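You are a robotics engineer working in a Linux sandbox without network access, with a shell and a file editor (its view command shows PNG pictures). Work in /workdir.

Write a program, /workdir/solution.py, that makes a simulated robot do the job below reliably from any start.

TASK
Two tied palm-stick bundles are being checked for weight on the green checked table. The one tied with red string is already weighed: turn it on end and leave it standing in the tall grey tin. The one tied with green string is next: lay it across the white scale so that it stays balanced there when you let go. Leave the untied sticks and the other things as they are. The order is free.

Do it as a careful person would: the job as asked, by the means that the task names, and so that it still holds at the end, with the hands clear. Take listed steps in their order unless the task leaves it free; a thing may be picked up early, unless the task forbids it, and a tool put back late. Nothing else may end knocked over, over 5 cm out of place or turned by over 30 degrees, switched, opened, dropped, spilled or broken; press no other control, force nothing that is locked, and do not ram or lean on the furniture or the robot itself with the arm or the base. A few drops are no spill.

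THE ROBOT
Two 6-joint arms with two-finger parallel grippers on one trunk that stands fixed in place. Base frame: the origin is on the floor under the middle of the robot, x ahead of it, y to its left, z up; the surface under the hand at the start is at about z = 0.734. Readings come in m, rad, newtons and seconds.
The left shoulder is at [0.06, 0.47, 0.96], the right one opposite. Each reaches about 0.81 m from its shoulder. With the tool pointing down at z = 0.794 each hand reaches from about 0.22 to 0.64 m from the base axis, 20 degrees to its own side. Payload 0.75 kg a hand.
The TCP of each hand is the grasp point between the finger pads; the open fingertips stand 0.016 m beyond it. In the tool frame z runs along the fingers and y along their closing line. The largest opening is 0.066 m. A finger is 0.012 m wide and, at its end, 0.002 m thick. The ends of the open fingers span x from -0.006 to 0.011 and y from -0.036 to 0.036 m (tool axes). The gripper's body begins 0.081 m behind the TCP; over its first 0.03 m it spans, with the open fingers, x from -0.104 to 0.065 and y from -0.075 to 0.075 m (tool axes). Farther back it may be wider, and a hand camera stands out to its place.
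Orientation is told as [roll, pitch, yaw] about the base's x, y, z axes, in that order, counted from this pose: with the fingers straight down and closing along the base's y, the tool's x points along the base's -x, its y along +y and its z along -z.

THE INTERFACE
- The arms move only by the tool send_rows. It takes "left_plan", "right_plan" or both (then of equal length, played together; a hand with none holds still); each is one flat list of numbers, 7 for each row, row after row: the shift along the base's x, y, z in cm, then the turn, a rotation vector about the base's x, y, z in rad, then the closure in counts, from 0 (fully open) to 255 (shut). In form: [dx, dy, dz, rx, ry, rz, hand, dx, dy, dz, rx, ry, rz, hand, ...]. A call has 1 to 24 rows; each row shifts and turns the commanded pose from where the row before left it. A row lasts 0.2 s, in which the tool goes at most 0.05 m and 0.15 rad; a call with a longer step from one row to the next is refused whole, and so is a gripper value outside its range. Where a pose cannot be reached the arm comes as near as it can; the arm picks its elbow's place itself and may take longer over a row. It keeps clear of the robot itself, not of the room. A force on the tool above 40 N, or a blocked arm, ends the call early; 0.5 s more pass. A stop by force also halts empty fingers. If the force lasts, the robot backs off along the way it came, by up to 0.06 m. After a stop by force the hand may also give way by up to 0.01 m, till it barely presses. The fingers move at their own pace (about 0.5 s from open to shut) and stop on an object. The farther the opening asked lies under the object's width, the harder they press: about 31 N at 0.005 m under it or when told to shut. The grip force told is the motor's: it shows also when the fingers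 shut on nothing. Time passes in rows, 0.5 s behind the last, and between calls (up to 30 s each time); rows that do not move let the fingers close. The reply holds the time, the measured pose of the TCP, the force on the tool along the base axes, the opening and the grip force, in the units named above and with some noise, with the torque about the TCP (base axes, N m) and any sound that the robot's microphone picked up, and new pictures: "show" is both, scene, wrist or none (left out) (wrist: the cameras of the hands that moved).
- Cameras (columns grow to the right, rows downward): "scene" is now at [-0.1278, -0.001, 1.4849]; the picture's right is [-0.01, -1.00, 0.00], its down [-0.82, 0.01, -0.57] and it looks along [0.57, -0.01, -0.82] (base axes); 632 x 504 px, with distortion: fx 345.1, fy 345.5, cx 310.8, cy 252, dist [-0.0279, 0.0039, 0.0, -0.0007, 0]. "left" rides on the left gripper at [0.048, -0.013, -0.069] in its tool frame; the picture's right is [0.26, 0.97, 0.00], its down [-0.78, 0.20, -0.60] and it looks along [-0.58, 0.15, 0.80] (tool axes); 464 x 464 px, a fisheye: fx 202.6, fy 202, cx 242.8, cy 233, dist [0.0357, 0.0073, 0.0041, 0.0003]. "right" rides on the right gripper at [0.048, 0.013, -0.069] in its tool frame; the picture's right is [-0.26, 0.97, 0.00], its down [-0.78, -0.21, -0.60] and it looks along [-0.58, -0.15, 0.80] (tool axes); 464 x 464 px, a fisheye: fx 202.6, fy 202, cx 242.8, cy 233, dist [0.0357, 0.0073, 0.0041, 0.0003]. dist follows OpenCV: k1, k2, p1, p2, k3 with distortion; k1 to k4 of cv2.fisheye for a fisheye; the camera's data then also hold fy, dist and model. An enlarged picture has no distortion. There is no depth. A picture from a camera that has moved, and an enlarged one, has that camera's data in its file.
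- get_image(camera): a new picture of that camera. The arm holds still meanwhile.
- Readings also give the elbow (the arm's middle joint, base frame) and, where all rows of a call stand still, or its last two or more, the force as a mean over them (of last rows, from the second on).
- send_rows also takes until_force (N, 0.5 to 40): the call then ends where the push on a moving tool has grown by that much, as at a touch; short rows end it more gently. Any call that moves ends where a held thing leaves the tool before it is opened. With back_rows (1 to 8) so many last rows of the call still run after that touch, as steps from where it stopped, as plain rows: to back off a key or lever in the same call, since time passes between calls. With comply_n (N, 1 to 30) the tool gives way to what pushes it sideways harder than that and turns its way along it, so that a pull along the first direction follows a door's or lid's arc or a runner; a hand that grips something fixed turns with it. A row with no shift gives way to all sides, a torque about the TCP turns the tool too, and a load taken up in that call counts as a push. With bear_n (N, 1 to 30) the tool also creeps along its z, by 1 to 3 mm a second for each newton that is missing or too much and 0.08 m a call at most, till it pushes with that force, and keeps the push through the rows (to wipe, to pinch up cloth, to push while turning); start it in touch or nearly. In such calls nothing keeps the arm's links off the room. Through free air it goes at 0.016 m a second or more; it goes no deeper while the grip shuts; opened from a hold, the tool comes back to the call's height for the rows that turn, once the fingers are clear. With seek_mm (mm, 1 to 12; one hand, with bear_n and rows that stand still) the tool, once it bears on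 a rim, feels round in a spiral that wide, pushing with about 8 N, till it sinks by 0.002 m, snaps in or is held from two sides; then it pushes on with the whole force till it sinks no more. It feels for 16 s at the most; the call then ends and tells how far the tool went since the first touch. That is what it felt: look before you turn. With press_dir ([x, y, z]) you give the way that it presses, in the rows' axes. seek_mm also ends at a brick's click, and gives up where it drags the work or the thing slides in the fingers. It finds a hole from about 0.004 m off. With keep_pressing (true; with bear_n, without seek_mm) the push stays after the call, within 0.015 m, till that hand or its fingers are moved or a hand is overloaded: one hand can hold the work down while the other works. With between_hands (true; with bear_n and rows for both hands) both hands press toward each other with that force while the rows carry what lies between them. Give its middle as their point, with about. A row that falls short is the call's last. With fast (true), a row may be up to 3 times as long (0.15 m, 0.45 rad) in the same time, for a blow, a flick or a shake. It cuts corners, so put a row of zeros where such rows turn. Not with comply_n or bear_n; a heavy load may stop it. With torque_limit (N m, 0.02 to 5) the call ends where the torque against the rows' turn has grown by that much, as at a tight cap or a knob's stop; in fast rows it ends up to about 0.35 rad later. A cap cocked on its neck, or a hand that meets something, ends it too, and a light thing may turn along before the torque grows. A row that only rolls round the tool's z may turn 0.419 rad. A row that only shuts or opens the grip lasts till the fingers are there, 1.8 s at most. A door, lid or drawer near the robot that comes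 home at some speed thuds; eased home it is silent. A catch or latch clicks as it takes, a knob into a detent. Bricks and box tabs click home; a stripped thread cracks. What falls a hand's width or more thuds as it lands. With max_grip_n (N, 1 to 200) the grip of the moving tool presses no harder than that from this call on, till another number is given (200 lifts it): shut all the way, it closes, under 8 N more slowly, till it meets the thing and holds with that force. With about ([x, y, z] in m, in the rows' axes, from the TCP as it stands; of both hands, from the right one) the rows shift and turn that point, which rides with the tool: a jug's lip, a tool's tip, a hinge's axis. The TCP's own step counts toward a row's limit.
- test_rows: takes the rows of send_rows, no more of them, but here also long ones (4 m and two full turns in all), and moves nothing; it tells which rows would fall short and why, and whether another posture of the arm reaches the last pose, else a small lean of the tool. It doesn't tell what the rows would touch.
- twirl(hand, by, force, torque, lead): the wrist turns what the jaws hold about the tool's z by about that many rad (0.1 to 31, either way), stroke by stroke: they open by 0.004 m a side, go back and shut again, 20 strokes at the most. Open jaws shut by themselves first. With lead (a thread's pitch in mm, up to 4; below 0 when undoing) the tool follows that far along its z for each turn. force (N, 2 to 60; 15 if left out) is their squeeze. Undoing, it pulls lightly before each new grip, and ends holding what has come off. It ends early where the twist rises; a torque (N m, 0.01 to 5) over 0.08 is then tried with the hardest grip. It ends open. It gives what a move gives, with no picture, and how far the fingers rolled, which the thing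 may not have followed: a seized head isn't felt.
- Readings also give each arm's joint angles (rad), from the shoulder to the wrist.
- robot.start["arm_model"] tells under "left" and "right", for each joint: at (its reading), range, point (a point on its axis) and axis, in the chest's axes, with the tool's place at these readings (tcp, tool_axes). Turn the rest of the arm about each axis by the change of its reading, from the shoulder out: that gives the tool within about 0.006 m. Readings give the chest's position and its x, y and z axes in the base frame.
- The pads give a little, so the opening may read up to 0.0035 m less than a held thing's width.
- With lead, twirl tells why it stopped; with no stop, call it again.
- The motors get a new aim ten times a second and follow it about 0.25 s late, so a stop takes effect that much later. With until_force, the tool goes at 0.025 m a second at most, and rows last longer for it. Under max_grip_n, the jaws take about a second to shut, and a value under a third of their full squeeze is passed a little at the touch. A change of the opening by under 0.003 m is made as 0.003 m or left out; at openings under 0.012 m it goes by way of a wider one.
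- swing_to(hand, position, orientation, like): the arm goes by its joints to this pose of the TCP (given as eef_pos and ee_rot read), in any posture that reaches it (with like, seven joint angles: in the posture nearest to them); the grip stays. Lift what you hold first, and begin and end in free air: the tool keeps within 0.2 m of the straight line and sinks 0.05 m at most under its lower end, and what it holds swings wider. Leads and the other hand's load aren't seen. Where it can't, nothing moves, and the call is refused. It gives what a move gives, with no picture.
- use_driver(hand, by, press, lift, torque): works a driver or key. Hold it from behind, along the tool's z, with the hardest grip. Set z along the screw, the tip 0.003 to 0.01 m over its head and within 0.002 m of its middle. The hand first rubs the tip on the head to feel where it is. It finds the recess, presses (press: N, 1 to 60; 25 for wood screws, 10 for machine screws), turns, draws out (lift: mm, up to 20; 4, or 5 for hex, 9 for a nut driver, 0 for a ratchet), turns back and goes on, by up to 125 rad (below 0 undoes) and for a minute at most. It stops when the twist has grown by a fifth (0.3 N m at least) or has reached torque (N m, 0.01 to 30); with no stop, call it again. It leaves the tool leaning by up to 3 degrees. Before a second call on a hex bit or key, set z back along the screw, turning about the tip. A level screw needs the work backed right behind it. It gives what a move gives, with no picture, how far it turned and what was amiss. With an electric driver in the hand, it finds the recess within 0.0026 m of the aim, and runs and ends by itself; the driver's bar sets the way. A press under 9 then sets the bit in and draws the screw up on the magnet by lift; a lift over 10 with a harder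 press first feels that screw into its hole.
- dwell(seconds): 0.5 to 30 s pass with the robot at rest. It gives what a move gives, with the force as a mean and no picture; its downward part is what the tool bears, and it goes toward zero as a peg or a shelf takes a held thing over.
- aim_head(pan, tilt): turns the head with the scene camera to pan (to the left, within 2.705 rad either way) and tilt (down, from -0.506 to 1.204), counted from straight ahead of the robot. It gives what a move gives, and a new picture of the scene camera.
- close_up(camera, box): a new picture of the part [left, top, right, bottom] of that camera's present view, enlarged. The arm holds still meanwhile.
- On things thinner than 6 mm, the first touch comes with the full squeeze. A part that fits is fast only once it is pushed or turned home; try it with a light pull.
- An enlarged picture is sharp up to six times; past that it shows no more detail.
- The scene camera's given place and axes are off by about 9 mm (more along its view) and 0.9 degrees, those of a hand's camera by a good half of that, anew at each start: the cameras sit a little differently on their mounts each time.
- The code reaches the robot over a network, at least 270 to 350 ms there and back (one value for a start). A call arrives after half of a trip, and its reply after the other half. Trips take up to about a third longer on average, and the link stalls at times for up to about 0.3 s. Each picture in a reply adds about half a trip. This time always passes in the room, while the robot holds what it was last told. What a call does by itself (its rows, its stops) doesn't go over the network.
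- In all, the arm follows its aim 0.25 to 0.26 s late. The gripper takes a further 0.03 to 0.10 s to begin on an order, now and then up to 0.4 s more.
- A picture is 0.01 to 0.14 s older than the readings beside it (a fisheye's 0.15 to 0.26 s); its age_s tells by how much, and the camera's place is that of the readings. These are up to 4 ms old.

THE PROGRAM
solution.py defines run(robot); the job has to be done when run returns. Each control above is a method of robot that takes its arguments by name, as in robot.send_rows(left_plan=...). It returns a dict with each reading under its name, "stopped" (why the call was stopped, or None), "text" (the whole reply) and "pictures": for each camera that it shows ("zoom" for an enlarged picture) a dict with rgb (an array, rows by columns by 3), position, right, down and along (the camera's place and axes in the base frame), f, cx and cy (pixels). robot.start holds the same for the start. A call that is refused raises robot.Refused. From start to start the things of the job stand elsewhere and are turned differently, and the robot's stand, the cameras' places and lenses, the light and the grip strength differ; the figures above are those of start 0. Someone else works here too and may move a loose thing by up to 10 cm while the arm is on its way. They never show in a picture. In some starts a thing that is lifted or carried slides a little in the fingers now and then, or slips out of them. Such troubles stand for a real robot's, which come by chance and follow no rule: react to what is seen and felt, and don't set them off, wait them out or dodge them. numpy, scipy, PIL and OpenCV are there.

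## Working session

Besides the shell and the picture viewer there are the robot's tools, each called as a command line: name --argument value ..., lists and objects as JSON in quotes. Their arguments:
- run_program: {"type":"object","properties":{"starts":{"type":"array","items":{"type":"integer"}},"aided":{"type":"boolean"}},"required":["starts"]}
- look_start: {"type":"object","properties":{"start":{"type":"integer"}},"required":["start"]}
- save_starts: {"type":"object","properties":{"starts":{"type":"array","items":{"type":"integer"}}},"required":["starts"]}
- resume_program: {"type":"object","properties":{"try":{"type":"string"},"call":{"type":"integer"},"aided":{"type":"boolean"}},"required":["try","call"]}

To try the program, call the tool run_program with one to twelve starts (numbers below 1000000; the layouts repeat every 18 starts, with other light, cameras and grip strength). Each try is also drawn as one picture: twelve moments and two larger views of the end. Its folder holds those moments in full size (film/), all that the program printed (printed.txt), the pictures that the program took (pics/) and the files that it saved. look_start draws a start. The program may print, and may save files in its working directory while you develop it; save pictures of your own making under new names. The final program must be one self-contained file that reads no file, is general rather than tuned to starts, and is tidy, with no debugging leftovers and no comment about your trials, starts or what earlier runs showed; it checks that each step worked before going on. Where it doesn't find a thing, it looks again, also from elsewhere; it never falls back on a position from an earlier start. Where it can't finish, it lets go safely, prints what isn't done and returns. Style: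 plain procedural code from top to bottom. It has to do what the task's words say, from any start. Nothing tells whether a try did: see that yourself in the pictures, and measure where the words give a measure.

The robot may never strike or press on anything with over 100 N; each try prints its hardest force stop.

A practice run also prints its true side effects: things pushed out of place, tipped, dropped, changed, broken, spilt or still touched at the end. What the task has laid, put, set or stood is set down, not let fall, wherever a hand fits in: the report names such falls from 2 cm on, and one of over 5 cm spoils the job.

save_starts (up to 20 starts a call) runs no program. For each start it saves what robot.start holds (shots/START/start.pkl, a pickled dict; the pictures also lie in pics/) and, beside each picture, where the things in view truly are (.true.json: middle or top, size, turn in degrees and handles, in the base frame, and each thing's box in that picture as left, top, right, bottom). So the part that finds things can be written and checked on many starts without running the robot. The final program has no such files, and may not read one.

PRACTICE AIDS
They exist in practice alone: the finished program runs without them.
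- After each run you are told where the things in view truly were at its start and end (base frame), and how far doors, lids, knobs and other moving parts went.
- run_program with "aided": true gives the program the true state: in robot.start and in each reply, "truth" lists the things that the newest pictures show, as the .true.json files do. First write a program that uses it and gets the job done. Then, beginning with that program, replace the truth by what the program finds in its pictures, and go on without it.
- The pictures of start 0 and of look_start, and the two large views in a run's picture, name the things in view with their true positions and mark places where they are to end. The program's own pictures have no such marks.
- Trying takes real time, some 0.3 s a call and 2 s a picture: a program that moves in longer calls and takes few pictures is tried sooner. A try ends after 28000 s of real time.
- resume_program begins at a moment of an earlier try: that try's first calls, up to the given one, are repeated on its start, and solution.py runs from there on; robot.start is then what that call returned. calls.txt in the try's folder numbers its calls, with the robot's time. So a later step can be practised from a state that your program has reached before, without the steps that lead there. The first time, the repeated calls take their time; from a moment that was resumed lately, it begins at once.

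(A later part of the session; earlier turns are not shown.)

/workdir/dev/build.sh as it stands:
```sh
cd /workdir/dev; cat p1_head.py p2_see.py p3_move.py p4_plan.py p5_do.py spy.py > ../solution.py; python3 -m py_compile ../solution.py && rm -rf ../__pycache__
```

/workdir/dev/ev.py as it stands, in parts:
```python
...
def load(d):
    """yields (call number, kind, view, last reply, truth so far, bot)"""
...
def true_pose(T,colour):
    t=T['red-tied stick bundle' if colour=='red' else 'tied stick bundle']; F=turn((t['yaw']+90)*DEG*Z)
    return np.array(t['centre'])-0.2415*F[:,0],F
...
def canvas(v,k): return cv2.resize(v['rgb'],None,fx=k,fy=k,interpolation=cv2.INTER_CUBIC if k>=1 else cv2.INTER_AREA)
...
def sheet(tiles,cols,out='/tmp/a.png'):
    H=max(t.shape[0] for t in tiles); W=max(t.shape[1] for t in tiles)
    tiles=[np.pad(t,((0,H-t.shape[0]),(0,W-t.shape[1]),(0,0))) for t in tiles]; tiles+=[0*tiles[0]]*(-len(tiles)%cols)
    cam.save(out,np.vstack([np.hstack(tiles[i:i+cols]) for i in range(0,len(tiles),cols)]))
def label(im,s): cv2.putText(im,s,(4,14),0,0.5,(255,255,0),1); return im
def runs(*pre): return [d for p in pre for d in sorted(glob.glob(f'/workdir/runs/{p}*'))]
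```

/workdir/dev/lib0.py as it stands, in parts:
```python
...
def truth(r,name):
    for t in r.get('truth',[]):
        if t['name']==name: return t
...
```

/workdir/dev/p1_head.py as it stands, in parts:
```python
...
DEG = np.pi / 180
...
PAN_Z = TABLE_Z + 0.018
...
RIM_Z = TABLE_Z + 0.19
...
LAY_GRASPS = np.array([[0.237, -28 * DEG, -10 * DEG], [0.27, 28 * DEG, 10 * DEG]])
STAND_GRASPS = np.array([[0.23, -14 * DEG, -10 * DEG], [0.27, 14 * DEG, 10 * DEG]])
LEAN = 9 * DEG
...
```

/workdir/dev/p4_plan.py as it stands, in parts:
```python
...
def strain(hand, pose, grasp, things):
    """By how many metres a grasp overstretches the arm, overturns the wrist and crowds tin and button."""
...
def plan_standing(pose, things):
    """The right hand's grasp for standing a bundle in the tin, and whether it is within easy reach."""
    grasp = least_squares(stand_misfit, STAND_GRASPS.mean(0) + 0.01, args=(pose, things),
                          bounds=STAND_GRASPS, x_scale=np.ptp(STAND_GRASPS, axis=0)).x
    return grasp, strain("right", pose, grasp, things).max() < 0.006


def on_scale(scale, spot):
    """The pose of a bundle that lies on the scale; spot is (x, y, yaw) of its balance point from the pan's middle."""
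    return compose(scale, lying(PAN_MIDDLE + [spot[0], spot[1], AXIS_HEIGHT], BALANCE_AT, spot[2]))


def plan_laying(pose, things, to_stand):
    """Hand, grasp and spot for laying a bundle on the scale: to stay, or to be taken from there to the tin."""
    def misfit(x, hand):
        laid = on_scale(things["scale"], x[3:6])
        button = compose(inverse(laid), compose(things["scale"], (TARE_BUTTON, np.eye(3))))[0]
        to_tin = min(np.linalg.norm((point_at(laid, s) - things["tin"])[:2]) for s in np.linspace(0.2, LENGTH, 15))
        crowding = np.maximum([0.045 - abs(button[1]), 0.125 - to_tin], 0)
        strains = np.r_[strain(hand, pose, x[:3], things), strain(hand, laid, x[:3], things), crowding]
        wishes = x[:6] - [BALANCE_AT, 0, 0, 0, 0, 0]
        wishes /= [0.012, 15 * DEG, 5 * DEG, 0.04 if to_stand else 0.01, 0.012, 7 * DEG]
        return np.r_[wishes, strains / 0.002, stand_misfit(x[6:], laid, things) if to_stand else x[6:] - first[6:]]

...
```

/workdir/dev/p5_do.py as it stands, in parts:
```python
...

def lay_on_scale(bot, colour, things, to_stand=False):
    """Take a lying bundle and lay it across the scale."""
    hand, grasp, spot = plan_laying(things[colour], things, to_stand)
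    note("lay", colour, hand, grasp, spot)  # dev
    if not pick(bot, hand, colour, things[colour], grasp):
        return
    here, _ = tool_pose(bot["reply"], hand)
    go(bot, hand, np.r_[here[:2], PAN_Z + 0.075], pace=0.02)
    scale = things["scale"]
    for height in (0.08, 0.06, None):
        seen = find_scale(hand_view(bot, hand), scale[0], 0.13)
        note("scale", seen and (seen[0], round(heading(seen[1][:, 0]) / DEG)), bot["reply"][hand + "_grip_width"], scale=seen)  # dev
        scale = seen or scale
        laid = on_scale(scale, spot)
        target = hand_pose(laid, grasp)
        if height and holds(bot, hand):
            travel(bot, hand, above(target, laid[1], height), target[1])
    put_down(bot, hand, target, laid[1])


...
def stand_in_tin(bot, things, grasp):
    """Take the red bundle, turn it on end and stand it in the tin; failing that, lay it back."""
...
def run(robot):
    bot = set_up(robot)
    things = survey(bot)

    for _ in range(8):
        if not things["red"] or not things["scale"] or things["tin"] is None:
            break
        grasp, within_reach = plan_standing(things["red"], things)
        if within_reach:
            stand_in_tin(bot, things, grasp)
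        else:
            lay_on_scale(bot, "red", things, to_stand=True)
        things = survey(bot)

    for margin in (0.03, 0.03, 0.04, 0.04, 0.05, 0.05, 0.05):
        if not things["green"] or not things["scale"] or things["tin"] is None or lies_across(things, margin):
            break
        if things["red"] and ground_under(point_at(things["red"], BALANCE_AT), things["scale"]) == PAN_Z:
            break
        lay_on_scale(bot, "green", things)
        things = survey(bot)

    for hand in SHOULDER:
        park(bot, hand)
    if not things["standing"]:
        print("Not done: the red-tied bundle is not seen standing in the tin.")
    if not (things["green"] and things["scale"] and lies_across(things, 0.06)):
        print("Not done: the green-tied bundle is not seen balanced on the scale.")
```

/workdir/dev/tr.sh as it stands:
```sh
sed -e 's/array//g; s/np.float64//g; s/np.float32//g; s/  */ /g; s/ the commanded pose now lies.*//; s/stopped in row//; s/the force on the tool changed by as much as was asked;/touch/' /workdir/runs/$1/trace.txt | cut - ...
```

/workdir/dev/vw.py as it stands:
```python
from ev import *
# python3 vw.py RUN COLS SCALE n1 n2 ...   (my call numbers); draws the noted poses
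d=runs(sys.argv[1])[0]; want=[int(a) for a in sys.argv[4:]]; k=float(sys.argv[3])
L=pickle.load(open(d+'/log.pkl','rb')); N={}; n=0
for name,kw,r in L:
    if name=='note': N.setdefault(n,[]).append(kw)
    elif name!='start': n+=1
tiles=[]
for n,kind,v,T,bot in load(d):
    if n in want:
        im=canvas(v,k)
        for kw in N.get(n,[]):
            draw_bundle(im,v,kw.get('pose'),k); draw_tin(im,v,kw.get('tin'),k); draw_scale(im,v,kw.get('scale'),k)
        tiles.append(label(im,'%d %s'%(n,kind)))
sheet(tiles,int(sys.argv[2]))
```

```bash
cd /workdir/dev; python3 - <<'E'
s=open('p1_head.py').read()
s=s.replace('STAND_GRASPS = np.array([[0.23, -14 * DEG, -10 * DEG], [0.27, 14 * DEG, 10 * DEG]])','STAND_GRASPS = np.array([[0.23, -16 * DEG, -15 * DEG], [0.27, 16 * DEG, 15 * DEG]])')
open('p1_head.py','w').write(s)
s=open('p4_plan.py').read()
s=s.replace('''and whether it is within easy reach."""
    grasp = least_squares(''','''and how awkward it is."""
    fit = least_squares(''').replace('''                          bounds=STAND_GRASPS, x_scale=np.ptp(STAND_GRASPS, axis=0)).x
    return grasp, strain("right", pose, grasp, things).max() < 0.006''','''                        bounds=STAND_GRASPS, x_scale=np.ptp(STAND_GRASPS, axis=0))
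    return fit.x, fit.cost''').replace('0.045 - abs(button[1])','0.04 - abs(button[1])')
open('p4_plan.py','w').write(s)
s=open('p5_do.py').read()
s=s.replace('''def lay_on_scale(bot, colour, things, to_stand=False):
    """Take a lying bundle and lay it across the scale."""
    hand, grasp, spot = plan_laying(things[colour], things, to_stand)
''','''def lay_on_scale(bot, colour, things, hand, grasp, spot):
    """Take a lying bundle and lay it across the scale."""
''').replace('''        grasp, within_reach = plan_standing(things["red"], things)
        if within_reach:
            stand_in_tin(bot, things, grasp)
        else:
            lay_on_scale(bot, "red", things, to_stand=True)
''','''        grasp, awkward = plan_standing(things["red"], things)
        hand, first_grasp, spot = plan_laying(things["red"], things, to_stand=True)
        if awkward < plan_standing(on_scale(things["scale"], spot), things)[1] + 7:
            stand_in_tin(bot, things, grasp)
        else:
            lay_on_scale(bot, "red", things, hand, first_grasp, spot)
''').replace('lay_on_scale(bot, "green", things)','lay_on_scale(bot, "green", things, *plan_laying(things["green"], things, to_stand=False))')
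open('p5_do.py','w').write(s)
E
cat > t9.py <<'E'
from ev import *
for s in (0,1,4,10,12):
  for dx,dy in ((0,0),(0.012,0.012),(-0.012,-0.012)):
    T=cam.truth(s); y0=T['bundle scale pan']['top'][1]; tin=np.array(T['tall stick tin']['centre']); tin[2]=RIM_Z; o=np.array([dx,dy,0])
    th=dict(scale=(np.array([0.52,y0,PAN_Z])+o,np.eye(3)),tin=tin+o)
    red=true_pose(T,'red'); red=(red[0]+o,red[1])
    f=lambda g:'%.3f %3.0f %3.0f'%(g[0],g[1]/DEG,g[2]/DEG)
    g,c=plan_standing(red,th); out=f'{s:2d} y0 {y0:5.2f} {dx:6.3f} | {f(g)} {(strain("right",red,g,th)*1000).round()} cost {c:.1f}'
    h,g,sp=plan_laying(red,th,True); g2,c2=plan_standing(on_scale(th['scale'],sp),th)
    print(out,f' RELAY {h} {f(g)} spot {sp[0]:.3f} {sp[1]:.3f} {sp[2]/DEG:.0f} max {th["dev_fit"].fun[6:16].max()*2:.0f} then {f(g2)} {(strain("right",on_scale(th["scale"],sp),g2,th)*1000).round()} cost {c2:.1f}')
E
python3 t9.py | sed 's/ 0\./ ./g; s/-0\./-./g; s/  */ /g'; sh build.sh
```

```text
 0 y0 -.05 .000 | .230 16 15 [7. . . .] cost 15.6 RELAY right .238 28 9 spot -.042 -.004 1 max 1 then .252 9 2 [0. . . .] cost .6
 0 y0 -.05 .012 | .230 16 15 [24. . . .] cost 82.3 RELAY right .237 28 10 spot -.054 -.005 1 max 14 then .252 12 3 [0. . . .] cost .9
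 0 y0 -.05 -.012 | .237 16 13 [1. . . .] cost 6.3 RELAY right .247 28 4 spot -.031 -.003 0 max 0 then .253 7 2 [0. . . .] cost .3
 1 y0 -.10 .000 | .242 16 8 [1. . . .] cost 3.5 RELAY right .250 24 2 spot -.021 -.002 0 max 0 then .254 5 1 [0. . . .] cost .1
 1 y0 -.10 .012 | .234 16 13 [1. . . .] cost 7.0 RELAY right .246 28 4 spot -.032 -.002 0 max 0 then .253 7 1 [0. . . .] cost .3
 1 y0 -.10 -.012 | .250 16 3 [0. . . .] cost 1.6 RELAY right .252 18 2 spot -.010 -.001 0 max 0 then .254 2 0 [0. . . .] cost .0
 4 y0 .05 .000 | .230 16 15 [75. . . .] cost 720.9 RELAY left .238 28 -9 spot -.055 -.015 1 max 1 then .238 16 15 [1. . . .] cost 7.3
 4 y0 .05 .012 | .230 16 15 [92. . . .] cost 1077.0 RELAY left .237 28 -9 spot -.055 -.017 4 max 6 then .230 16 15 [9. . . 4.] cost 21.0
 4 y0 .05 -.012 | .230 16 15 [59. . . .] cost 436.8 RELAY left .239 28 -9 spot -.055 -.013 2 max 1 then .245 16 11 [1. . . .] cost 4.2
10 y0 -.10 .000 | .237 16 6 [1. . . .] cost 3.8 RELAY right .250 24 2 spot -.021 -.002 0 max 0 then .254 5 1 [0. . . .] cost .1
10 y0 -.10 .012 | .230 16 8 [8. . 6. .] cost 18.4 RELAY right .246 28 4 spot -.032 -.002 0 max 0 then .253 7 1 [0. . . .] cost .3
10 y0 -.10 -.012 | .250 16 3 [0. . . .] cost 1.6 RELAY right .252 18 2 spot -.010 -.001 0 max 0 then .254 2 0 [0. . . .] cost .0
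12 y0 -.05 .000 | .230 16 13 [12. . 11. .] cost 39.1 RELAY right .238 28 9 spot -.042 -.004 1 max 1 then .252 9 2 [0. . . .] cost .6
12 y0 -.05 .012 | .230 16 15 [24. . 15. .] cost 110.5 RELAY right .237 28 10 spot -.054 -.005 1 max 14 then .252 12 3 [0. . . .] cost .9
12 y0 -.05 -.012 | .230 16 9 [3. . 2. .] cost 8.0 RELAY right .247 28 4 spot -.031 -.003 0 max 0 then .253 7 2 [0. . . .] cost .3
```

```bash
cd /workdir/dev; python3 - <<'E'
s=open('p5_do.py').read()
s=s.replace('''    for _ in range(8):
        if not things["red"]''','''    for attempt in range(8):
        if not things["red"]''').replace('things)[1] + 7:','things)[1] + 4.5 + 3 * attempt:')
open('p5_do.py','w').write(s)
E
sh build.sh; grep -c "" ../solution.py; grep -n "attempt" ../solution.py
```

```text
805
742:    for attempt in range(8):
747:        if awkward < plan_standing(on_scale(things["scale"], spot), things)[1] + 4.5 + 3 * attempt:
```

run_program --starts '[2,4,6,12]' --aided true

```text
start 2: the program ran to its end; ended at 488 s after 326 calls; force stops 4, the hardest at 40 N; side effects: none; picture: runs/009_start2/film.png
truly, at the start (base frame, m): red-tied stick bundle middle [0.574, -0.1, 0.775], turned -90.0 degrees; tall stick tin middle [0.485, -0.268, 0.835], turned -29.0 degrees; tied stick bundle middle [0.526, 0.125, 0.759], turned -81.0 degrees; bundle scale pan top [0.538, -0.1, 0.758], turned -90.0 degrees; raffia tail middle [0.322, 0.049, 0.749]; raffia tail middle [0.328, 0.118, 0.743]; bundle scale tare button middle [0.434, -0.155, 0.759], slid to -0.0 (shut 0.0, open 0.002); raffia tail middle [0.418, 0.063, 0.748]; bundle scale middle [0.52, -0.1, 0.749], turned -90.0 degrees
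truly, at the end (base frame, m): red-tied stick bundle middle [0.613, -0.132, 0.775], turned -65.0 degrees; tall stick tin middle [0.485, -0.269, 0.835], turned -29.0 degrees; tied stick bundle middle [0.54, -0.112, 0.79], turned 88.0 degrees; bundle scale pan top [0.532, -0.106, 0.758], turned -90.0 degrees; palm stick middle [0.479, 0.344, 0.753], turned -77.0 degrees; palm stick middle [0.479, 0.349, 0.75], turned -99.0 degrees; palm stick middle [0.471, 0.365, 0.749], turned -72.0 degrees; palm stick middle [0.468, 0.362, 0.745], turned -76.0 degrees; palm stick middle [0.481, 0.316, 0.753], turned -80.0 degrees; palm stick middle [0.477, 0.308, 0.752], turned -81.0 degrees; palm stick middle [0.483, 0.328, 0.754], turned -77.0 degrees; palm stick middle [0.474, 0.327, 0.747], turned -78.0 degrees; palm stick middle [0.484, 0.35, 0.748], turned -75.0 degrees; palm stick middle [0.476, 0.313, 0.751], turned -82.0 degrees; palm stick middle [0.488, 0.324, 0.75], turned -81.0 degrees; palm stick middle [0.487, 0.378, 0.746], turned -72.0 degrees
truly, parts that move: bundle scale tare button slides from 0 (shut) to 2 (open) mm: -0 at the start, -0 to -0 on the way, -0 at the end
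Not done: the red-tied bundle is not seen standing in the tin.

start 4: the program ran to its end; ended at 465 s after 287 calls; force stops 1, the hardest at 40 N; side effects: none; picture: runs/009_start4/film.png
truly, at the start (base frame, m): red-tied stick bundle middle [0.574, 0.05, 0.775], turned -90.0 degrees; tall stick tin middle [0.664, -0.153, 0.835], turned -66.0 degrees; tied stick bundle middle [0.526, 0.275, 0.759], turned -81.0 degrees; bundle scale pan top [0.538, 0.05, 0.758], turned -90.0 degrees; raffia tail middle [0.322, 0.199, 0.749]; raffia tail middle [0.328, 0.268, 0.743]; bundle scale tare button middle [0.434, -0.005, 0.759], slid to -0.0 (shut 0.0, open 0.002); raffia tail middle [0.418, 0.213, 0.748]
truly, at the end (base frame, m): red-tied stick bundle middle [0.502, 0.042, 0.774], turned -72.0 degrees; tall stick tin middle [0.664, -0.153, 0.835], turned -66.0 degrees; tied stick bundle middle [0.526, 0.275, 0.759], turned -81.0 degrees; bundle scale pan top [0.537, 0.048, 0.758], turned -90.0 degrees; raffia tail middle [0.328, 0.268, 0.743]; palm stick middle [0.477, 0.458, 0.752], turned -81.0 degrees; palm stick middle [0.481, 0.466, 0.754], turned -80.0 degrees; raffia tail middle [0.322, 0.199, 0.749]; palm stick middle [0.473, 0.445, 0.747], turned -81.0 degrees; palm stick middle [0.479, 0.494, 0.753], turned -77.0 degrees; palm stick middle [0.476, 0.463, 0.751], turned -82.0 degrees; palm stick middle [0.483, 0.478, 0.754], turned -77.0 degrees; palm stick middle [0.482, 0.456, 0.745], turned -82.0 degrees; palm stick middle [0.474, 0.477, 0.747], turned -78.0 degrees; palm stick middle [0.48, 0.464, 0.745], turned -80.0 degrees; palm stick middle [0.478, 0.499, 0.75], turned -96.0 degrees
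truly, parts that move: bundle scale tare button slides from 0 (shut) to 2 (open) mm: -0 at the start, -0 to -0 on the way, -0 at the end
Not done: the red-tied bundle is not seen standing in the tin.
Not done: the green-tied bundle is not seen balanced on the scale.

start 6: the program ran to its end; ended at 358 s after 230 calls; force stops 3, the hardest at 40 N; side effects: none; picture: runs/009_start6/film.png
truly, at the start (base frame, m): red-tied stick bundle middle [0.574, -0.05, 0.775], turned -90.0 degrees; tall stick tin middle [0.722, -0.24, 0.835], turned -6.0 degrees; tied stick bundle middle [0.571, 0.138, 0.759], turned -88.0 degrees; bundle scale pan top [0.538, -0.05, 0.758], turned -90.0 degrees; raffia tail middle [0.359, 0.089, 0.749]; raffia tail middle [0.375, 0.157, 0.743]; bundle scale tare button middle [0.434, -0.105, 0.759], slid to -0.0 (shut 0.0, open 0.002); raffia tail middle [0.456, 0.091, 0.748]
truly, at the end (base frame, m): red-tied stick bundle middle [0.534, -0.079, 0.774], turned -87.0 degrees; tall stick tin middle [0.722, -0.24, 0.835], turned -6.0 degrees; tied stick bundle middle [0.571, 0.138, 0.759], turned -88.0 degrees; bundle scale pan top [0.535, -0.053, 0.758], turned -92.0 degrees; palm stick middle [0.479, 0.394, 0.753], turned -77.0 degrees; palm stick middle [0.477, 0.358, 0.752], turned -81.0 degrees; palm stick middle [0.481, 0.366, 0.754], turned -80.0 degrees; palm stick middle [0.479, 0.399, 0.75], turned -96.0 degrees; palm stick middle [0.483, 0.378, 0.754], turned -77.0 degrees; palm stick middle [0.476, 0.363, 0.751], turned -82.0 degrees; palm stick middle [0.474, 0.377, 0.747], turned -78.0 degrees; palm stick middle [0.468, 0.412, 0.745], turned -76.0 degrees; palm stick middle [0.471,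 0.415, 0.749], turned -72.0 degrees; palm stick middle [0.488, 0.374, 0.75], turned -81.0 degrees; palm stick middle [0.474, 0.345, 0.747], turned -81.0 degrees; palm stick middle [0.48, 0.364, 0.745], turned -80.0 degrees
truly, parts that move: bundle scale tare button slides from 0 (shut) to 2 (open) mm: -0 at the start, -0 to -0 on the way, -0 at the end
Not done: the red-tied bundle is not seen standing in the tin.
Not done: the green-tied bundle is not seen balanced on the scale.

start 12: the program ran to its end; ended at 464 s after 297 calls; force stops 0; side effects: none; picture: runs/009_start12/film.png
truly, at the start (base frame, m): red-tied stick bundle middle [0.574, -0.05, 0.775], turned -90.0 degrees; tall stick tin middle [0.479, -0.217, 0.835], turned -29.0 degrees; tied stick bundle middle [0.526, 0.175, 0.759], turned -81.0 degrees; bundle scale pan top [0.538, -0.05, 0.758], turned -90.0 degrees; raffia tail middle [0.322, 0.099, 0.749]; bundle scale tare button middle [0.434, -0.105, 0.759], slid to -0.0 (shut 0.0, open 0.002); raffia tail middle [0.328, 0.168, 0.743]; raffia tail middle [0.418, 0.113, 0.748]
truly, at the end (base frame, m): red-tied stick bundle middle [0.568, -0.057, 0.775], turned -87.0 degrees; tall stick tin middle [0.479, -0.217, 0.835], turned -29.0 degrees; tied stick bundle middle [0.526, 0.175, 0.759], turned -81.0 degrees; bundle scale pan top [0.536, -0.052, 0.758], turned -91.0 degrees; palm stick middle [0.479, 0.394, 0.753], turned -77.0 degrees; palm stick middle [0.477, 0.358, 0.752], turned -81.0 degrees; palm stick middle [0.481, 0.366, 0.753], turned -80.0 degrees; palm stick middle [0.479, 0.399, 0.75], turned -97.0 degrees; palm stick middle [0.483, 0.378, 0.754], turned -77.0 degrees; palm stick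 middle [0.468, 0.412, 0.745], turned -76.0 degrees; palm stick middle [0.471, 0.415, 0.749], turned -72.0 degrees; palm stick middle [0.474, 0.377, 0.747], turned -78.0 degrees; palm stick middle [0.476, 0.363, 0.751], turned -82.0 degrees; palm stick middle [0.488, 0.374, 0.75], turned -81.0 degrees; palm stick middle [0.474, 0.345, 0.747], turned -81.0 degrees; palm stick middle [0.484, 0.4, 0.748], turned -75.0 degrees
truly, parts that move: bundle scale tare button slides from 0 (shut) to 2 (open) mm: -0 at the start, -0 to -0 on the way, -0 at the end
Not done: the red-tied bundle is not seen standing in the tin.
Not done: the green-tied bundle is not seen balanced on the scale.
```

```bash
cd /workdir; sh dev/tr.sh 009_start12 135 | sed -n 5,52p; for s in 2 4 6 12; do echo "== $s"; sh dev/tr.sh 009_start$s 110 | grep -E "^#[0-9]+ (lay|stand|held|slid)|STOPPED" | head -14; done
```

```text
 #5 right t 12.1 to [ 0.232 -0.224 1.126] err [-2 0 7] [-0.1 2.3 0.2] F [ 8 12 8] w 0.066 q [ 0.96 -0.16 1.51 0.01 1.82 -0.61]
 #6 right t 15.2 to [ 0.23 -0.33 1.13] err [ 1 -2 3] [ 0.1 1.9 -0.3] F [8 8 9] w 0.066 q [ 0.66 -0.41 1.73 0.02 1.84 -2.47]
#8 survey head s(([ 0.516, -0.074, 0.758]), 0) t[ 0.4787 -0.2392 0.9298] r(([ 0.331, -0.073, 0.775]), 2) g(([0.288, 0.1 , 0.757]), 9) s
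#8 lay red right [0.2451 0.4887 0.0822] [-0.0297 -0.0025 0.0048]
 #9 right t 20.1 to [ 0.23 -0.071 1.13 ] err [-4 -7 -4] [-0.6 -0.2 0.1] F [ -3 -15 -8] w 0.066 q [ 1.38 0.09 1.32 -0.46 1.55 -1.8 ]
 #10 right t 22.4 to [ 0.492 -0.071 0.988] err [-3 2 0] [-0.1 0.1 0.5] F [-15 -18 -3] w 0.066 q [ 0.85 0.56 1.06 -0.33 1.13 -2.22]
#11 sight (([ 0.5764, -0.0711, 0.7749]), (-4.2), ([ 0.0008, -0.0993, -0.0002]))
 #12 right t 24.4 to [ 0.532 -0.075 0.888] err [-2 1 -1] [ 0.2 -0. -0.2] F [-11 -10 2] w 0.066 q [ 0.8 0.76 1.06 -0.39 0.97 -2.08]
#13 sight (([ 0.5775, -0.0654, 0.7752]), (-4.7), ([-0.0043, -0.0082, -0.0001]))
 #14 right t 26.3 to [ 0.559 -0.069 0.823] err [ 0 -1 0] [0.2 0.1 0. ] F [-20 -20 3] w 0.066 q [ 0.77 0.94 0.94 -0.39 0.91 -2.08]
#15 sight (([ 0.5768, -0.062 , 0.7753]), (-5.1), ([ 0.0025, -0.0073, -0.0004]))
#15 off 0.0041
#16 off 0.0028
 #17 right t 29.4 to [ 0.577 -0.062 0.79 ] err [-3 3 2] F [-23 -22 4] w 0.066 q [ 0.77 1.08 0.76 -0.39 0.94 -2.11]
 #18 right t 32.6 to [ 0.577 -0.062 0.778] err [-1 3 -3] F [-14 -13 9] w 0.066 q [ 0.77 1.12 0.75 -0.39 0.91 -2.09]
#19 held 0.0513 [0.2438 0.0031 0.0024]
 TRUE red-tied stick bundle [0.574, -0.054, 0.775] -90.0 1 [0.755, 0.795]
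 #20 right t 35.8 to [ 0.576 -0.059 0.833] err [ -7 -7 -43] F [ -1 0 -10] w 0.0513 q [ 0.76 1.09 0.74 -0.36 1. -2.13]
 #21 right t 37.2 to [ 0.576 -0.059 0.833] err [ 5 5 11] F [-5 -6 -7] w 0.0513 q [ 0.76 1.13 0.48 -0.33 1.19 -2.21]
#22 scale (([ 0.52 , -0.058, 0.758]), -3) 0.0513
 #23 right t 39.3 to [ 0.466 -0.063 0.858] err [ 2 -4 2] [-0.6 0.3 -0.4] F [15 19 -6] w 0.0513 q [ 0.9 0.66 1.34 -0.48 0.85 -1.91]
#24 scale (([ 0.572, -0.05 , 0.758]), 0) 0.0513
 #25 right t 41.1 to [ 0.526 -0.056 0.838] err [-4 4 21] [ 1.9 -1.2 0.2] F [-16 -17 0] w 0.0513 q [ 0.83 0.79 1.11 -0.4 0.84 -2.09]
 #26 right t 42.1 to [ 0.526 -0.056 0.838] err [1 1 1] [ 0.2 -0.1 0.3] F [-18 -18 1] w 0.0513 q [ 0.82 0.84 1.07 -0.39 0.86 -2.11]
#27 scale (([ 0.524, -0.062, 0.758]), -3) 0.0513
 #28 right t 44.1 to [ 0.488 -0.066 0.813] err [ 2 -6 -23] [-2. 1.5 -0.2] F [16 19 -9] w 0.0513 q [ 0.86 0.83 1.27 -0.49 0.77 -1.91]
 #29 right t 45.5 to [ 0.488 -0.066 0.813] err [ 1 0 -1] [ 0. -0.1 -0.1] F [16 19 -8] w 0.0513 q [ 0.87 0.78 1.29 -0.5 0.76 -1.89]
 #30 right t 46.9 to [ 0.502 -0.064 0.79 ] err [-2 4 24] F [-14 -15 3] w 0.0513 q [ 0.86 0.8 1.25 -0.5 0.74 -1.89]
 #31 right t 48.3 to [ 0.502 -0.064 0.79 ] err [3 4 6] F [3 4 5] w 0.0513 q [ 0.85 0.84 1.25 -0.53 0.69 -1.87]
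 #32 right t 51.5 to [ 0.502 -0.064 0.778] err [ 4 4 -2] F [-6 -6 10] w 0.0513 q [ 0.85 0.88 1.25 -0.56 0.65 -1.83]
 #34 right t 54.4 to [ 0.489 -0.064 0.822] err [ -1 -10 -30] F [14 15 -9] w 0.066 q [ 0.86 0.79 1.36 -0.55 0.68 -1.83]
 #35 right t 55.8 to [ 0.489 -0.064 0.822] err [-2 -3 -6] F [ 0 -2 -8] w 0.066 q [ 0.87 0.76 1.3 -0.5 0.76 -1.89]
 #36 right t 57.6 to [ 0.427 -0.064 0.977] err [8 7 4] F [ 2 0 -9] w 0.066 q [ 0.97 0.48 1.23 -0.42 1.12 -1.98]
 #37 right t 59.8 to [ 0.23 -0.057 1.13 ] err [-3 7 8] [-0.3 -1.1 0.4] F [ 0 2 -8] w 0.066 q [ 1.41 0.22 1.11 -0.51 1.65 -1.76]
 #38 right t 62.2 to [ 0.23 -0.33 1.13] err [ 2 0 19] [ 1.6 -0.2 -1.4] F [9 7 8] w 0.066 q [ 0.67 -0.42 1.68 0.02 1.86 -2.44]
#40 survey head s(([ 0.516, -0.074, 0.758]), 0) t[ 0.4786 -0.2392 0.9299] r(([ 0.256, -0.09 , 0.775]), 3) g(([0.288, 0.1 , 0.757]), 9) 
#40 stand [0.2528 0.1332 0.0275]
 #41 right t 67.3 to [ 0.23 -0.078 1.13 ] err [-3 -7 -2] [ 0.2 0.4 -0.2] F [ -5 -17 -12] w 0.066 q [ 1.21 0.19 1.1 -0.11 1.77 -2. ]
 #42 right t 69.6 to [ 0.424 -0.078 0.986] err [-5 1 0] [-0.5 0.1 -0.1] F [-16 -18 -6] w 0.066 q [ 0.86 0.57 0.99 -0.08 1.48 -2.33]
#43 sight (([ 0.5114, -0.083 , 0.7748]), (-0.4), ([ 0.0039, -0.06 , -0.0003]))
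 #44 right t 71.5 to [ 0.467 -0.084 0.886] err [2 3 4] [ 0.8 -0.7 0.4] F [4 3 5] w 0.066 q [ 0.78 0.72 1.04 -0.08 1.25 -2.33]
#45 sight (([ 0.5099, -0.0742, 0.7746]), (-0.4), ([ 0.0056, 0.0012, -0.0006]))
 #46 right t 73.2 to [ 0.492 -0.075 0.821] err [-6 -3 -6] [-0.5 0.8 -0.1] F [-18 -17 2] w 0.066 q [ 0.77 0.9 0.97 -0.08 1.18 -2.34]
 #47 right t 74.2 to [ 0.492 -0.075 0.821] err [ 2 0 -1] [ 0.3 -0.2 -0.1] F [-20 -20 1] w 0.066 q [ 0.76 0.91 0.93 -0.08 1.18 -2.35]
#48 sight (([ 0.507 , -0.069 , 0.7741]), (-0.7), ([ 0.0069, -0.0053, -0.001 ]))
#48 off 0.0044
#49 off 0.0016
 #50 right t 77.4 to [ 0.507 -0.069 0.788] err [-3 1 1] F [-21 -18 4] w 0.066 q [ 0.76 1.02 0.82 -0.08 1.19 -2.35]
== 2
#8 stand [0.2506 0.2595 0.0545]
#22 held 0.0508 [0.2523 0.0037 0.002 ]
#25 slid 0.0003 [1.5 0. ] pitch 17.1
#29 slid -0.0002 [-1.3 0.6] pitch 15.8
#31 slid 0.0001 [ 0.5 -0.3] pitch 16.3
#33 slid -0.0003 [-0.8 -0.4] pitch 15.5
#46 stand [0.2438 0.2793 0.1335]
#56 held 0.0502 [0.248 0.0032 0.004 ]
#59 slid 0.0004 [ 2.1 -0.4] pitch 18.9
#63 slid -0.0004 [-2.5 0.5] pitch 16.5
#65 slid 0.0002 [0.5 0.2] pitch 17.1
#67 slid -0.0004 [-1. -0.9] pitch 16.0
#81 lay red right [0.2419 0.4887 0.0814] [-0.0038 -0.0003 0.0001]
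#98 stand [0.23 0.2793 0.2618]
== 4
#8 lay red left [ 0.237 0.4887 -0.1745] [-0.055 -0.0147 0.0131]
#19 held 0.05 [0.2393 0.0027 0.0052]
 #27 STOPPED  3 (left hand): the force on the tool passed its limit at 40 N (the readings are from after the s
#42 stand [0.2338 0.2793 0.2618]
#52 held 0.0503 [ 0.2349 -0.0026 0.0084]
#55 slid 0.0024 [4.9 2.4] pitch 21.1
#70 stand [0.2351 0.2793 0.2618]
#80 held 0.0503 [ 0.2358 -0.0021 0.0082]
#83 slid 0.0009 [2. 0.9] pitch 18.1
#87 slid 0.0005 [0.7 0.7] pitch 18.9
#90 slid 0.0001 [-0.4 0.5] pitch 18.7
#93 slid -0.0001 [-0. -0.3] pitch 18.6
#108 stand [0.2354 0.2793 0.2612]
#118 held 0.0505 [ 0.2378 -0.0005 0.008 ]
== 6
#8 lay red right [0.247 0.4887 0.0819] [-0.0292 -0.003 0.0058]
#19 held 0.053 [0.2496 0.0022 0.0023]
 #22 STOPPED  3 (right hand): the force on the tool passed its limit at 40 N (the readings are from after the 
#43 stand [0.2521 0.1756 0.0431]
 #53 STOPPED  1 (right hand): the force on the tool passed its limit at 40 N (the readings are from after the 
#53 held 0.0546 [ 0.2576 -0.0002 0.0097]
#70 stand [0.2518 0.1893 0.0437]
#80 held 0.0541 [ 0.2556 -0.0004 0.0011]
#95 stand [0.252 0.1793 0.0408]
#105 held 0.0541 [ 0.255 -0.0003 0.0012]
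#123 stand [0.2519 0.1841 0.0416]
 #132 STOPPED  12 (right hand): the force on the tool passed its limit at 40 N (the readings are from after th
#133 held 0.0546 [0.256 0.001 0.0013]
#150 stand [0.252 0.1788 0.0402]
== 12
#8 lay red right [0.2451 0.4887 0.0822] [-0.0297 -0.0025 0.0048]
#19 held 0.0513 [0.2438 0.0031 0.0024]
#40 stand [0.2528 0.1332 0.0275]
#52 held 0.0513 [0.2537 0.003 0.0006]
#55 slid -0.0004 [-0.2 -2.1] pitch 8.1
#59 slid 0.0003 [-1.2 2.7] pitch 7.0
#61 slid -0.0002 [-0.5 -0.4] pitch 6.5
#64 slid -0.0001 [-0.4 -0.2] pitch 6.1
#66 slid 0.0 [ 0.2 -0.1] pitch 6.3
#68 slid -0.0001 [-1.1 0.3] pitch 5.2
#86 stand [0.251 0.2357 0.0509]
#98 held 0.0513 [0.2509 0.0047 0.0013]
#101 slid -0.0001 [-0.9 0.4] pitch 13.5
#105 slid 0.0003 [0.1 1.1] pitch 13.7
```

```bash
cd /workdir; sh dev/tr.sh 009_start12 135 | sed -n 53,92p | grep -v TRUE; echo ==6; sh dev/tr.sh 009_start6 150 | sed -n '/^#43 stand/,/^#70 stand/p' | sed -n 9,24p; echo; sh dev/tr.sh 009_start6 150 | sed -n '/^#80 held/,/^#95 stand/p' | head -8; cd dev; python3 vw.py 009_start12 4 0.8 22 24 27 55 59 61 64 68
```

```text
 #51 right t 80.6 to [ 0.507 -0.069 0.776] err [1 3 0] F [-8 -6 8] w 0.066 q [ 0.76 1.04 0.82 -0.08 1.15 -2.35]
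#52 held 0.0513 [0.2537 0.003 0.0006]
 #53 right t 83.8 to [ 0.488 -0.067 0.826] err [ 0 -6 -30] F [22 21 -8] w 0.0513 q [ 0.78 0.96 0.92 -0.08 1.18 -2.33]
 #54 right t 85.0 to [ 0.488 -0.067 0.826] err [-3 -2 -6] F [ 0 -1 -11] w 0.0513 q [ 0.78 0.95 0.86 -0.08 1.27 -2.33]
#55 follow [280.0312 394.2422] [287.0224 394.3621] 0.0513
#55 slid -0.0004 [-0.2 -2.1] pitch 8.1
 #56 right t 87.3 to [ 0.428 -0.067 0.976] err [6 5 2] F [ 1 -1 -10] w 0.0513 q [ 0.86 0.72 0.76 -0.08 1.6 -2.28]
 #57 right t 90.8 to [ 0.41 -0.169 1.249] err [ 4 18 16] [-2.9 -0.4 3.1] F [ 8 16 1] w 0.0503 q [ 1.13 0.13 1.59 -1.92 1.4 -1.4 ]
 #58 right t 91.8 to [ 0.41 -0.169 1.249] err [1 0 2] [-0.4 -0.4 0. ] F [ 8 17 0] w 0.0503 q [ 1.13 0.12 1.64 -1.9 1.47 -1.34]
#59 follow [288.5968 388.9271] [279.6465 393.2284] 0.0503
#59 slid 0.0003 [-1.2 2.7] pitch 7.0
#59 tin [ 0.4997 -0.2046 0.9349] 0.6595466431789797
 #60 right t 93.8 to [ 0.461 -0.205 1.245] err [ 1 -3 -1] [ 0.6 0.4 -0.6] F [10 17 0] w 0.05 q [ 0.97 0.1 1.67 -1.9 1.33 -1.23]
#61 follow [287.1465 388.3779] [288.6762 389.5952] 0.05
#61 slid -0.0002 [-0.5 -0.4] pitch 6.5
#61 tin -0.06 [ 0.5009 -0.2048 0.9366] 0.89 [0.0004 0.0031 0.002 ] up [0. 0.]
 #62 right t 95.6 to [ 0.462 -0.205 1.212] err [-3 -7 12] [ 1.4 -0.6 0.1] F [4 5 4] w 0.0496 q [ 0.97 0.1 1.75 -1.92 1.35 -1.14]
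 #63 right t 96.7 to [ 0.462 -0.205 1.212] err [-1 -3 3] [ 0.4 -0.4 0. ] F [1 0 4] w 0.0496 q [ 0.97 0.12 1.75 -1.93 1.35 -1.14]
#64 follow [287.2222 387.0705] [287.7708 388.1108] 0.0496
#64 slid -0.0001 [-0.4 -0.2] pitch 6.1
#64 tin -0.025 [ 0.4997 -0.2052 0.9394] 0.78 [-0.0002 0.0025 -0.0007] up [0. 0.]
 #65 right t 98.5 to [ 0.46 -0.205 1.16 ] err [1 0 2] [-0.1 -0.3 -0.5] F [2 1 4] w 0.0496 q [ 0.97 0.19 1.84 -1.95 1.41 -1. ]
#66 follow [286.8943 387.4515] [287.1605 386.7517] 0.0496
#66 slid 0.0 [ 0.2 -0.1] pitch 6.3
#66 tin 0.03 [ 0.4965 -0.2055 0.944 ] 0.8 [-0.0042 -0.0003 0.0026] up [-3.1 -0.5]
 #67 right t 100.6 to [ 0.449 -0.207 1.094] err [ 0 -1 0] [-0. 0.2 0.2] F [2 2 5] w 0.0496 q [ 0.99 0.3 1.97 -2. 1.54 -0.76]
#68 follow [287.4227 384.0675] [286.661 387.4127] 0.0496
==6
#50 off -0.0025
 #51 right t 83.0 to [ 0.54 -0.058 0.788] err [ 1 -2 -4] F [-24 -21 3] w 0.066 q [ 0.73 1.2 0.47 -0.07 1.3 -2.51]
 #52 right t 86.2 to [ 0.54 -0.058 0.776] err [ 4 -1 4] F [-7 -6 7] w 0.066 q [ 0.73 1.21 0.48 -0.07 1.28 -2.51]
 #53 STOPPED  1 (right hand): the force on the tool passed its limit at 40 N (the readings are from after the stop); the commanded pose is now the mea
#53 held 0.0546 [ 0.2576 -0.0002 0.0097]
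 TRUE red-tied stick bundle [0.52, -0.065, 0.781] -89.0 1 [0.76, 0.803]
 #54 right t 89.1 to [ 0.526 -0.061 0.838] err [ -4 -6 -24] F [26 23 -6] w 0.0543 q [ 0.74 1.03 0.71 -0.07 1.25 -2.49]
 #55 right t 90.3 to [ 0.526 -0.061 0.838] err [ 4 3 25] F [-22 -22 -2] w 0.0539 q [ 0.74 1.03 0.55 -0.07 1.37 -2.49]
 #56 right t 91.6 to [ 0.526 -0.061 0.838] err [ -5 -2 -22] F [25 22 -5] w 0.0539 q [ 0.74 1.04 0.68 -0.07 1.27 -2.49]
#57 follow None [295.2214 399.6586] 0.0539
 TRUE red-tied stick bundle [0.498, -0.07, 0.809] -89.0 2 [0.788, 0.831]
 TRUE tall stick tin [0.722, -0.24, 0.835] -6.0 0 [0.74, 0.93]
 #58 right t 93.1 to [ 0.532 -0.06 0.823] err [-2 1 3] [ 0.1 -0.1 0. ] F [-8 -7 -5] w 0.0539 q [ 0.74 1.04 0.66 -0.07 1.26 -2.49]
 #59 right t 94.6 to [ 0.546 -0.057 0.8 ] err [ 5 3 19] F [-24 -20 0] w 0.0539 q [ 0.72 1.16 0.46 -0.07 1.3 -2.51]
 #60 right t 95.8 to [ 0.546 -0.057 0.8 ] err [ -3 -3 -19] F [26 23 -4] w 0.0539 q [ 0.72 1.15 0.58 -0.07 1.21 -2.51]
 #61 right t 99.0 to [ 0.546 -0.057 0.788] err [ 2 0 -7] F [15 13 8] w 0.0539 q [ 0.72 1.14 0.61 -0.07 1.15 -2.5 ]

#80 held 0.0541 [ 0.2556 -0.0004 0.0011]
 TRUE red-tied stick bundle [0.522, -0.068, 0.774] -88.0 0 [0.754, 0.794]
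 #81 right t 130.6 to [ 0.528 -0.063 0.827] err [ -4 -5 -34] F [26 23 -7] w 0.0541 q [ 0.74 1.07 0.7 -0.07 1.23 -2.51]
 #82 right t 131.9 to [ 0.528 -0.063 0.827] err [ 2 1 14] F [-14 -12 -4] w 0.0541 q [ 0.74 1.06 0.57 -0.07 1.35 -2.52]
#83 follow None [295.384 405.9965] 0.0541
 TRUE red-tied stick bundle [0.506, -0.069, 0.84] -89.0 2 [0.816, 0.864]
 TRUE tall stick tin [0.722, -0.24, 0.835] -6.0 0 [0.74, 0.93]
 #84 right t 133.6 to [ 0.534 -0.063 0.812] err [-3 0 -5] [-0.4 0.7 0.3] F [20 19 -4] w 0.0541 q [ 0.74 1.07 0.67 -0.07 1.23 -2.52]
```

View /tmp/a.png

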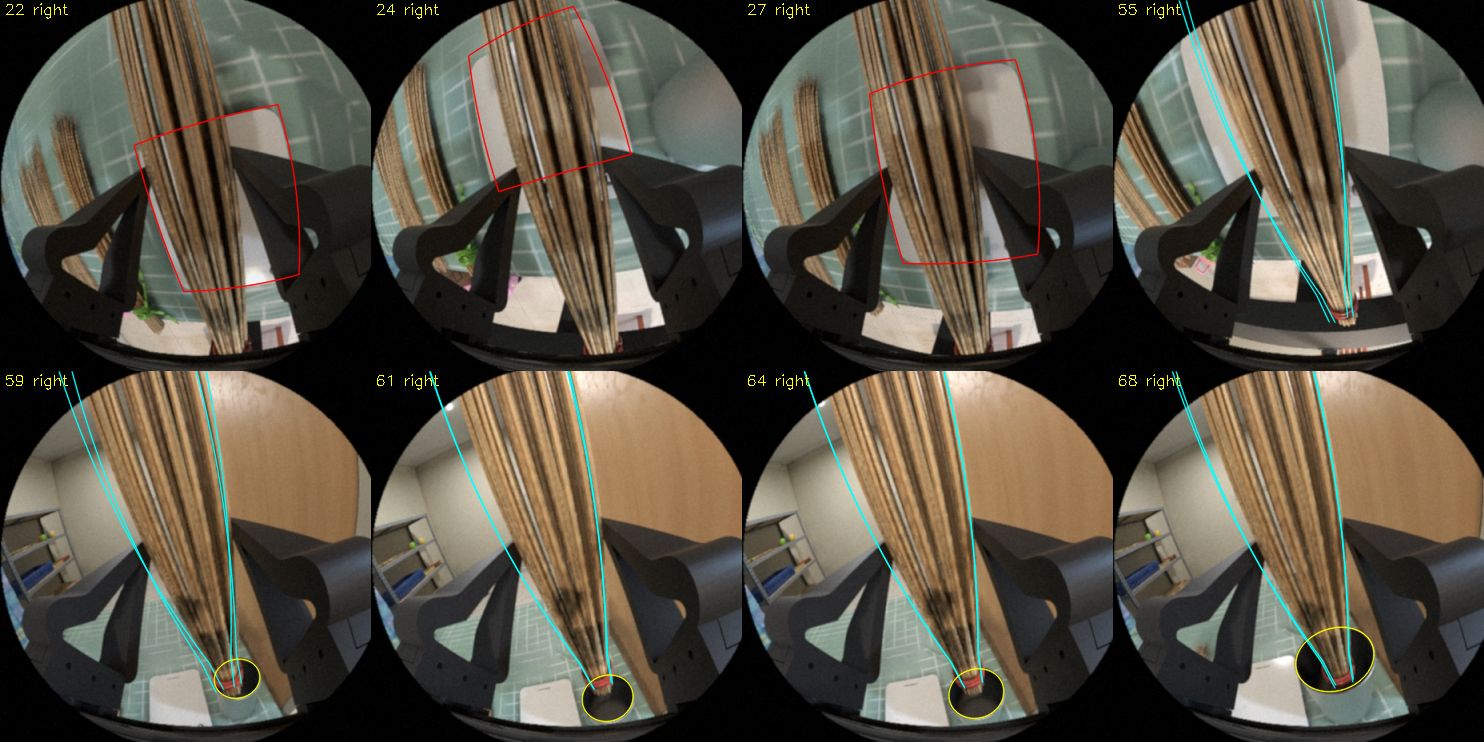

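```bash
cd /workdir; sh dev/tr.sh 009_start12 135 | sed -n '/^#68 slid/,/^#86 stand/p' | head -12; for s in 2 4 12; do echo "== $s"; sh dev/tr.sh 009_start$s 110 | grep -E "^#[0-9]+ (tin|stand|lay|follow None)" | head -22; done; cd dev; python3 - <<'E'
from ev import *
tiles=[]
for run,want in (('009_start6',(57,83)),('009_start2',(31,33)),('009_start4',(87,93)),('009_start12',(70,72))):
    for n,kind,v,T,bot in load(runs(run)[0]):
        if n in want: tiles.append(label(canvas(v,0.8),'%s %d'%(run[4:],n)))
sheet(tiles,4)
E
```

```text
#68 slid -0.0001 [-1.1 0.3] pitch 5.2
#68 tin 0.1 [ 0.4919 -0.2061 0.9473] 0.78 [-0.0048 0.0001 0.0034] up [-3.4 -0.5]
 #69 right t 102.5 to [ 0.446 -0.207 1.048] err [0 1 0] [-0.4 -0.5 0.2] F [3 0 5] w 0.049 q [ 1. 0.41 2. -1.99 1.61 -0.63]
#70 follow None [287.5328 384.0073] 0.049
 TRUE red-tied stick bundle [0.444, -0.211, 1.049] -105.0 95 [0.807, 1.292]
 TRUE tall stick tin [0.479, -0.217, 0.835] -29.0 0 [0.74, 0.93]
 #71 right t 105.7 to [ 0.446 -0.206 1.243] err [ 3 7 -22] F [ 0 1 -10] w 0.0483 q [ 1. 0.12 1.75 -1.95 1.38 -1.18]
 #72 right t 106.9 to [ 0.446 -0.206 1.243] err [0 2 0] F [ -1 1 -10] w 0.0483 q [ 1. 0.08 1.73 -1.93 1.35 -1.24]
 #73 right t 110.4 to [ 0.428 -0.067 0.976] err [ -8 -11 16] [-1.3 -0.7 -2.9] F [-17 -19 -9] w 0.0483 q [ 0.87 0.56 0.98 -0.12 1.49 -2.
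 #74 right t 111.5 to [ 0.428 -0.067 0.976] err [-1 0 -2] [-0.4 0.6 -0.2] F [-18 -19 -7] w 0.0483 q [ 0.86 0.62 0.95 -0.09 1.46 -2.26]
 #75 right t 114.1 to [ 0.494 -0.067 0.811] err [-2 0 0] [-0.1 0.5 -0. ] F [-20 -18 1] w 0.0483 q [ 0.78 0.94 0.91 -0.08 1.17 -2.33]
 #76 right t 115.5 to [ 0.508 -0.066 0.788] err [-1 0 -1] F [-23 -20 3] w 0.0483 q [ 0.76 1.03 0.81 -0.08 1.18 -2.35]
== 2
#8 stand [0.2506 0.2595 0.0545]
#29 tin None 0.3239379818272304
#31 tin None 0.5783608256311671
#33 tin None 0.369270606160121
#46 stand [0.2438 0.2793 0.1335]
#63 tin None 0.42233828878671203
#65 tin [ 0.452 -0.2556 0.9313] 0.6255571288221763
#81 lay red right [0.2419 0.4887 0.0814] [-0.0038 -0.0003 0.0001]
#98 stand [0.23 0.2793 0.2618]
#117 stand [0.23 0.2793 0.2618]
#137 stand [0.23 0.2793 0.2618]
#155 stand [0.23 0.2793 0.2618]
#174 stand [0.23 0.2793 0.2497]
#192 lay green left [ 0.237 0.4887 -0.1745] [-0.0188 0.0397 -0.2502]
#226 lay green right [0.2516 0.3059 0.0405] [0. 0. 0.]
#260 lay green right [0.2534 0.1492 0.0081] [0. 0. 0.]
#294 lay green right [0.2525 0.2285 0.0145] [0. 0. 0.]
== 4
#8 lay red left [ 0.237 0.4887 -0.1745] [-0.055 -0.0147 0.0131]
#42 stand [0.2338 0.2793 0.2618]
#70 stand [0.2351 0.2793 0.2618]
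#87 tin None 0.4167984239939182
#90 tin None 0.5734207297401167
#93 tin None 0.3489422809555566
#108 stand [0.2354 0.2793 0.2612]
#125 tin None 0.35090517544756
#128 tin None 0.5816980100697244
#131 tin None 0.348344394444418
#146 stand [0.2342 0.2793 0.2582]
#165 tin None 0.3795581427501585
#168 tin None 0.600358347404809
#171 tin None 0.34796411034136904
#184 stand [0.23 0.2793 0.2618]
#201 tin None None
#214 stand [0.23 0.2793 0.2618]
#233 tin None None
#247 stand [0.23 0.2793 0.2618]
#268 tin None 0.449120087974104
#271 tin None 0.5678628472261315
#274 tin None 0.3651249276164341
== 12
#8 lay red right [0.2451 0.4887 0.0822] [-0.0297 -0.0025 0.0048]
#40 stand [0.2528 0.1332 0.0275]
#59 tin [ 0.4997 -0.2046 0.9349] 0.6595466431789797
#61 tin -0.06 [ 0.5009 -0.2048 0.9366] 0.89 [0.0004 0.0031 0.002 ] up [0. 0.]
#64 tin -0.025 [ 0.4997 -0.2052 0.9394] 0.78 [-0.0002 0.0025 -0.0007] up [0. 0.]
#66 tin 0.03 [ 0.4965 -0.2055 0.944 ] 0.8 [-0.0042 -0.0003 0.0026] up [-3.1 -0.5]
#68 tin 0.1 [ 0.4919 -0.2061 0.9473] 0.78 [-0.0048 0.0001 0.0034] up [-3.4 -0.5]
#70 follow None [287.5328 384.0073] 0.049
#86 stand [0.251 0.2357 0.0509]
#105 tin None 0.6031596465436292
#107 tin None 0.4581039299395333
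#109 tin [ 0.5051 -0.2009 0.9394] 0.6474364289543352
#125 stand [0.2483 0.2793 0.0847]
#143 tin [ 0.5011 -0.2004 0.9367] 0.6471793813111792
#158 stand [0.2436 0.2793 0.0956]
#177 tin None 0.595622259201159
#179 tin None 0.4800287514446692
#181 tin None 0.47035698037601287
#195 stand [0.2353 0.2793 0.0763]
#213 tin [ 0.5019 -0.2006 0.9364] 0.6260996575743656
#229 stand [0.2338 0.2793 0.099 ]
#247 tin [ 0.502 -0.2004 0.9376] 0.697994723105742
```

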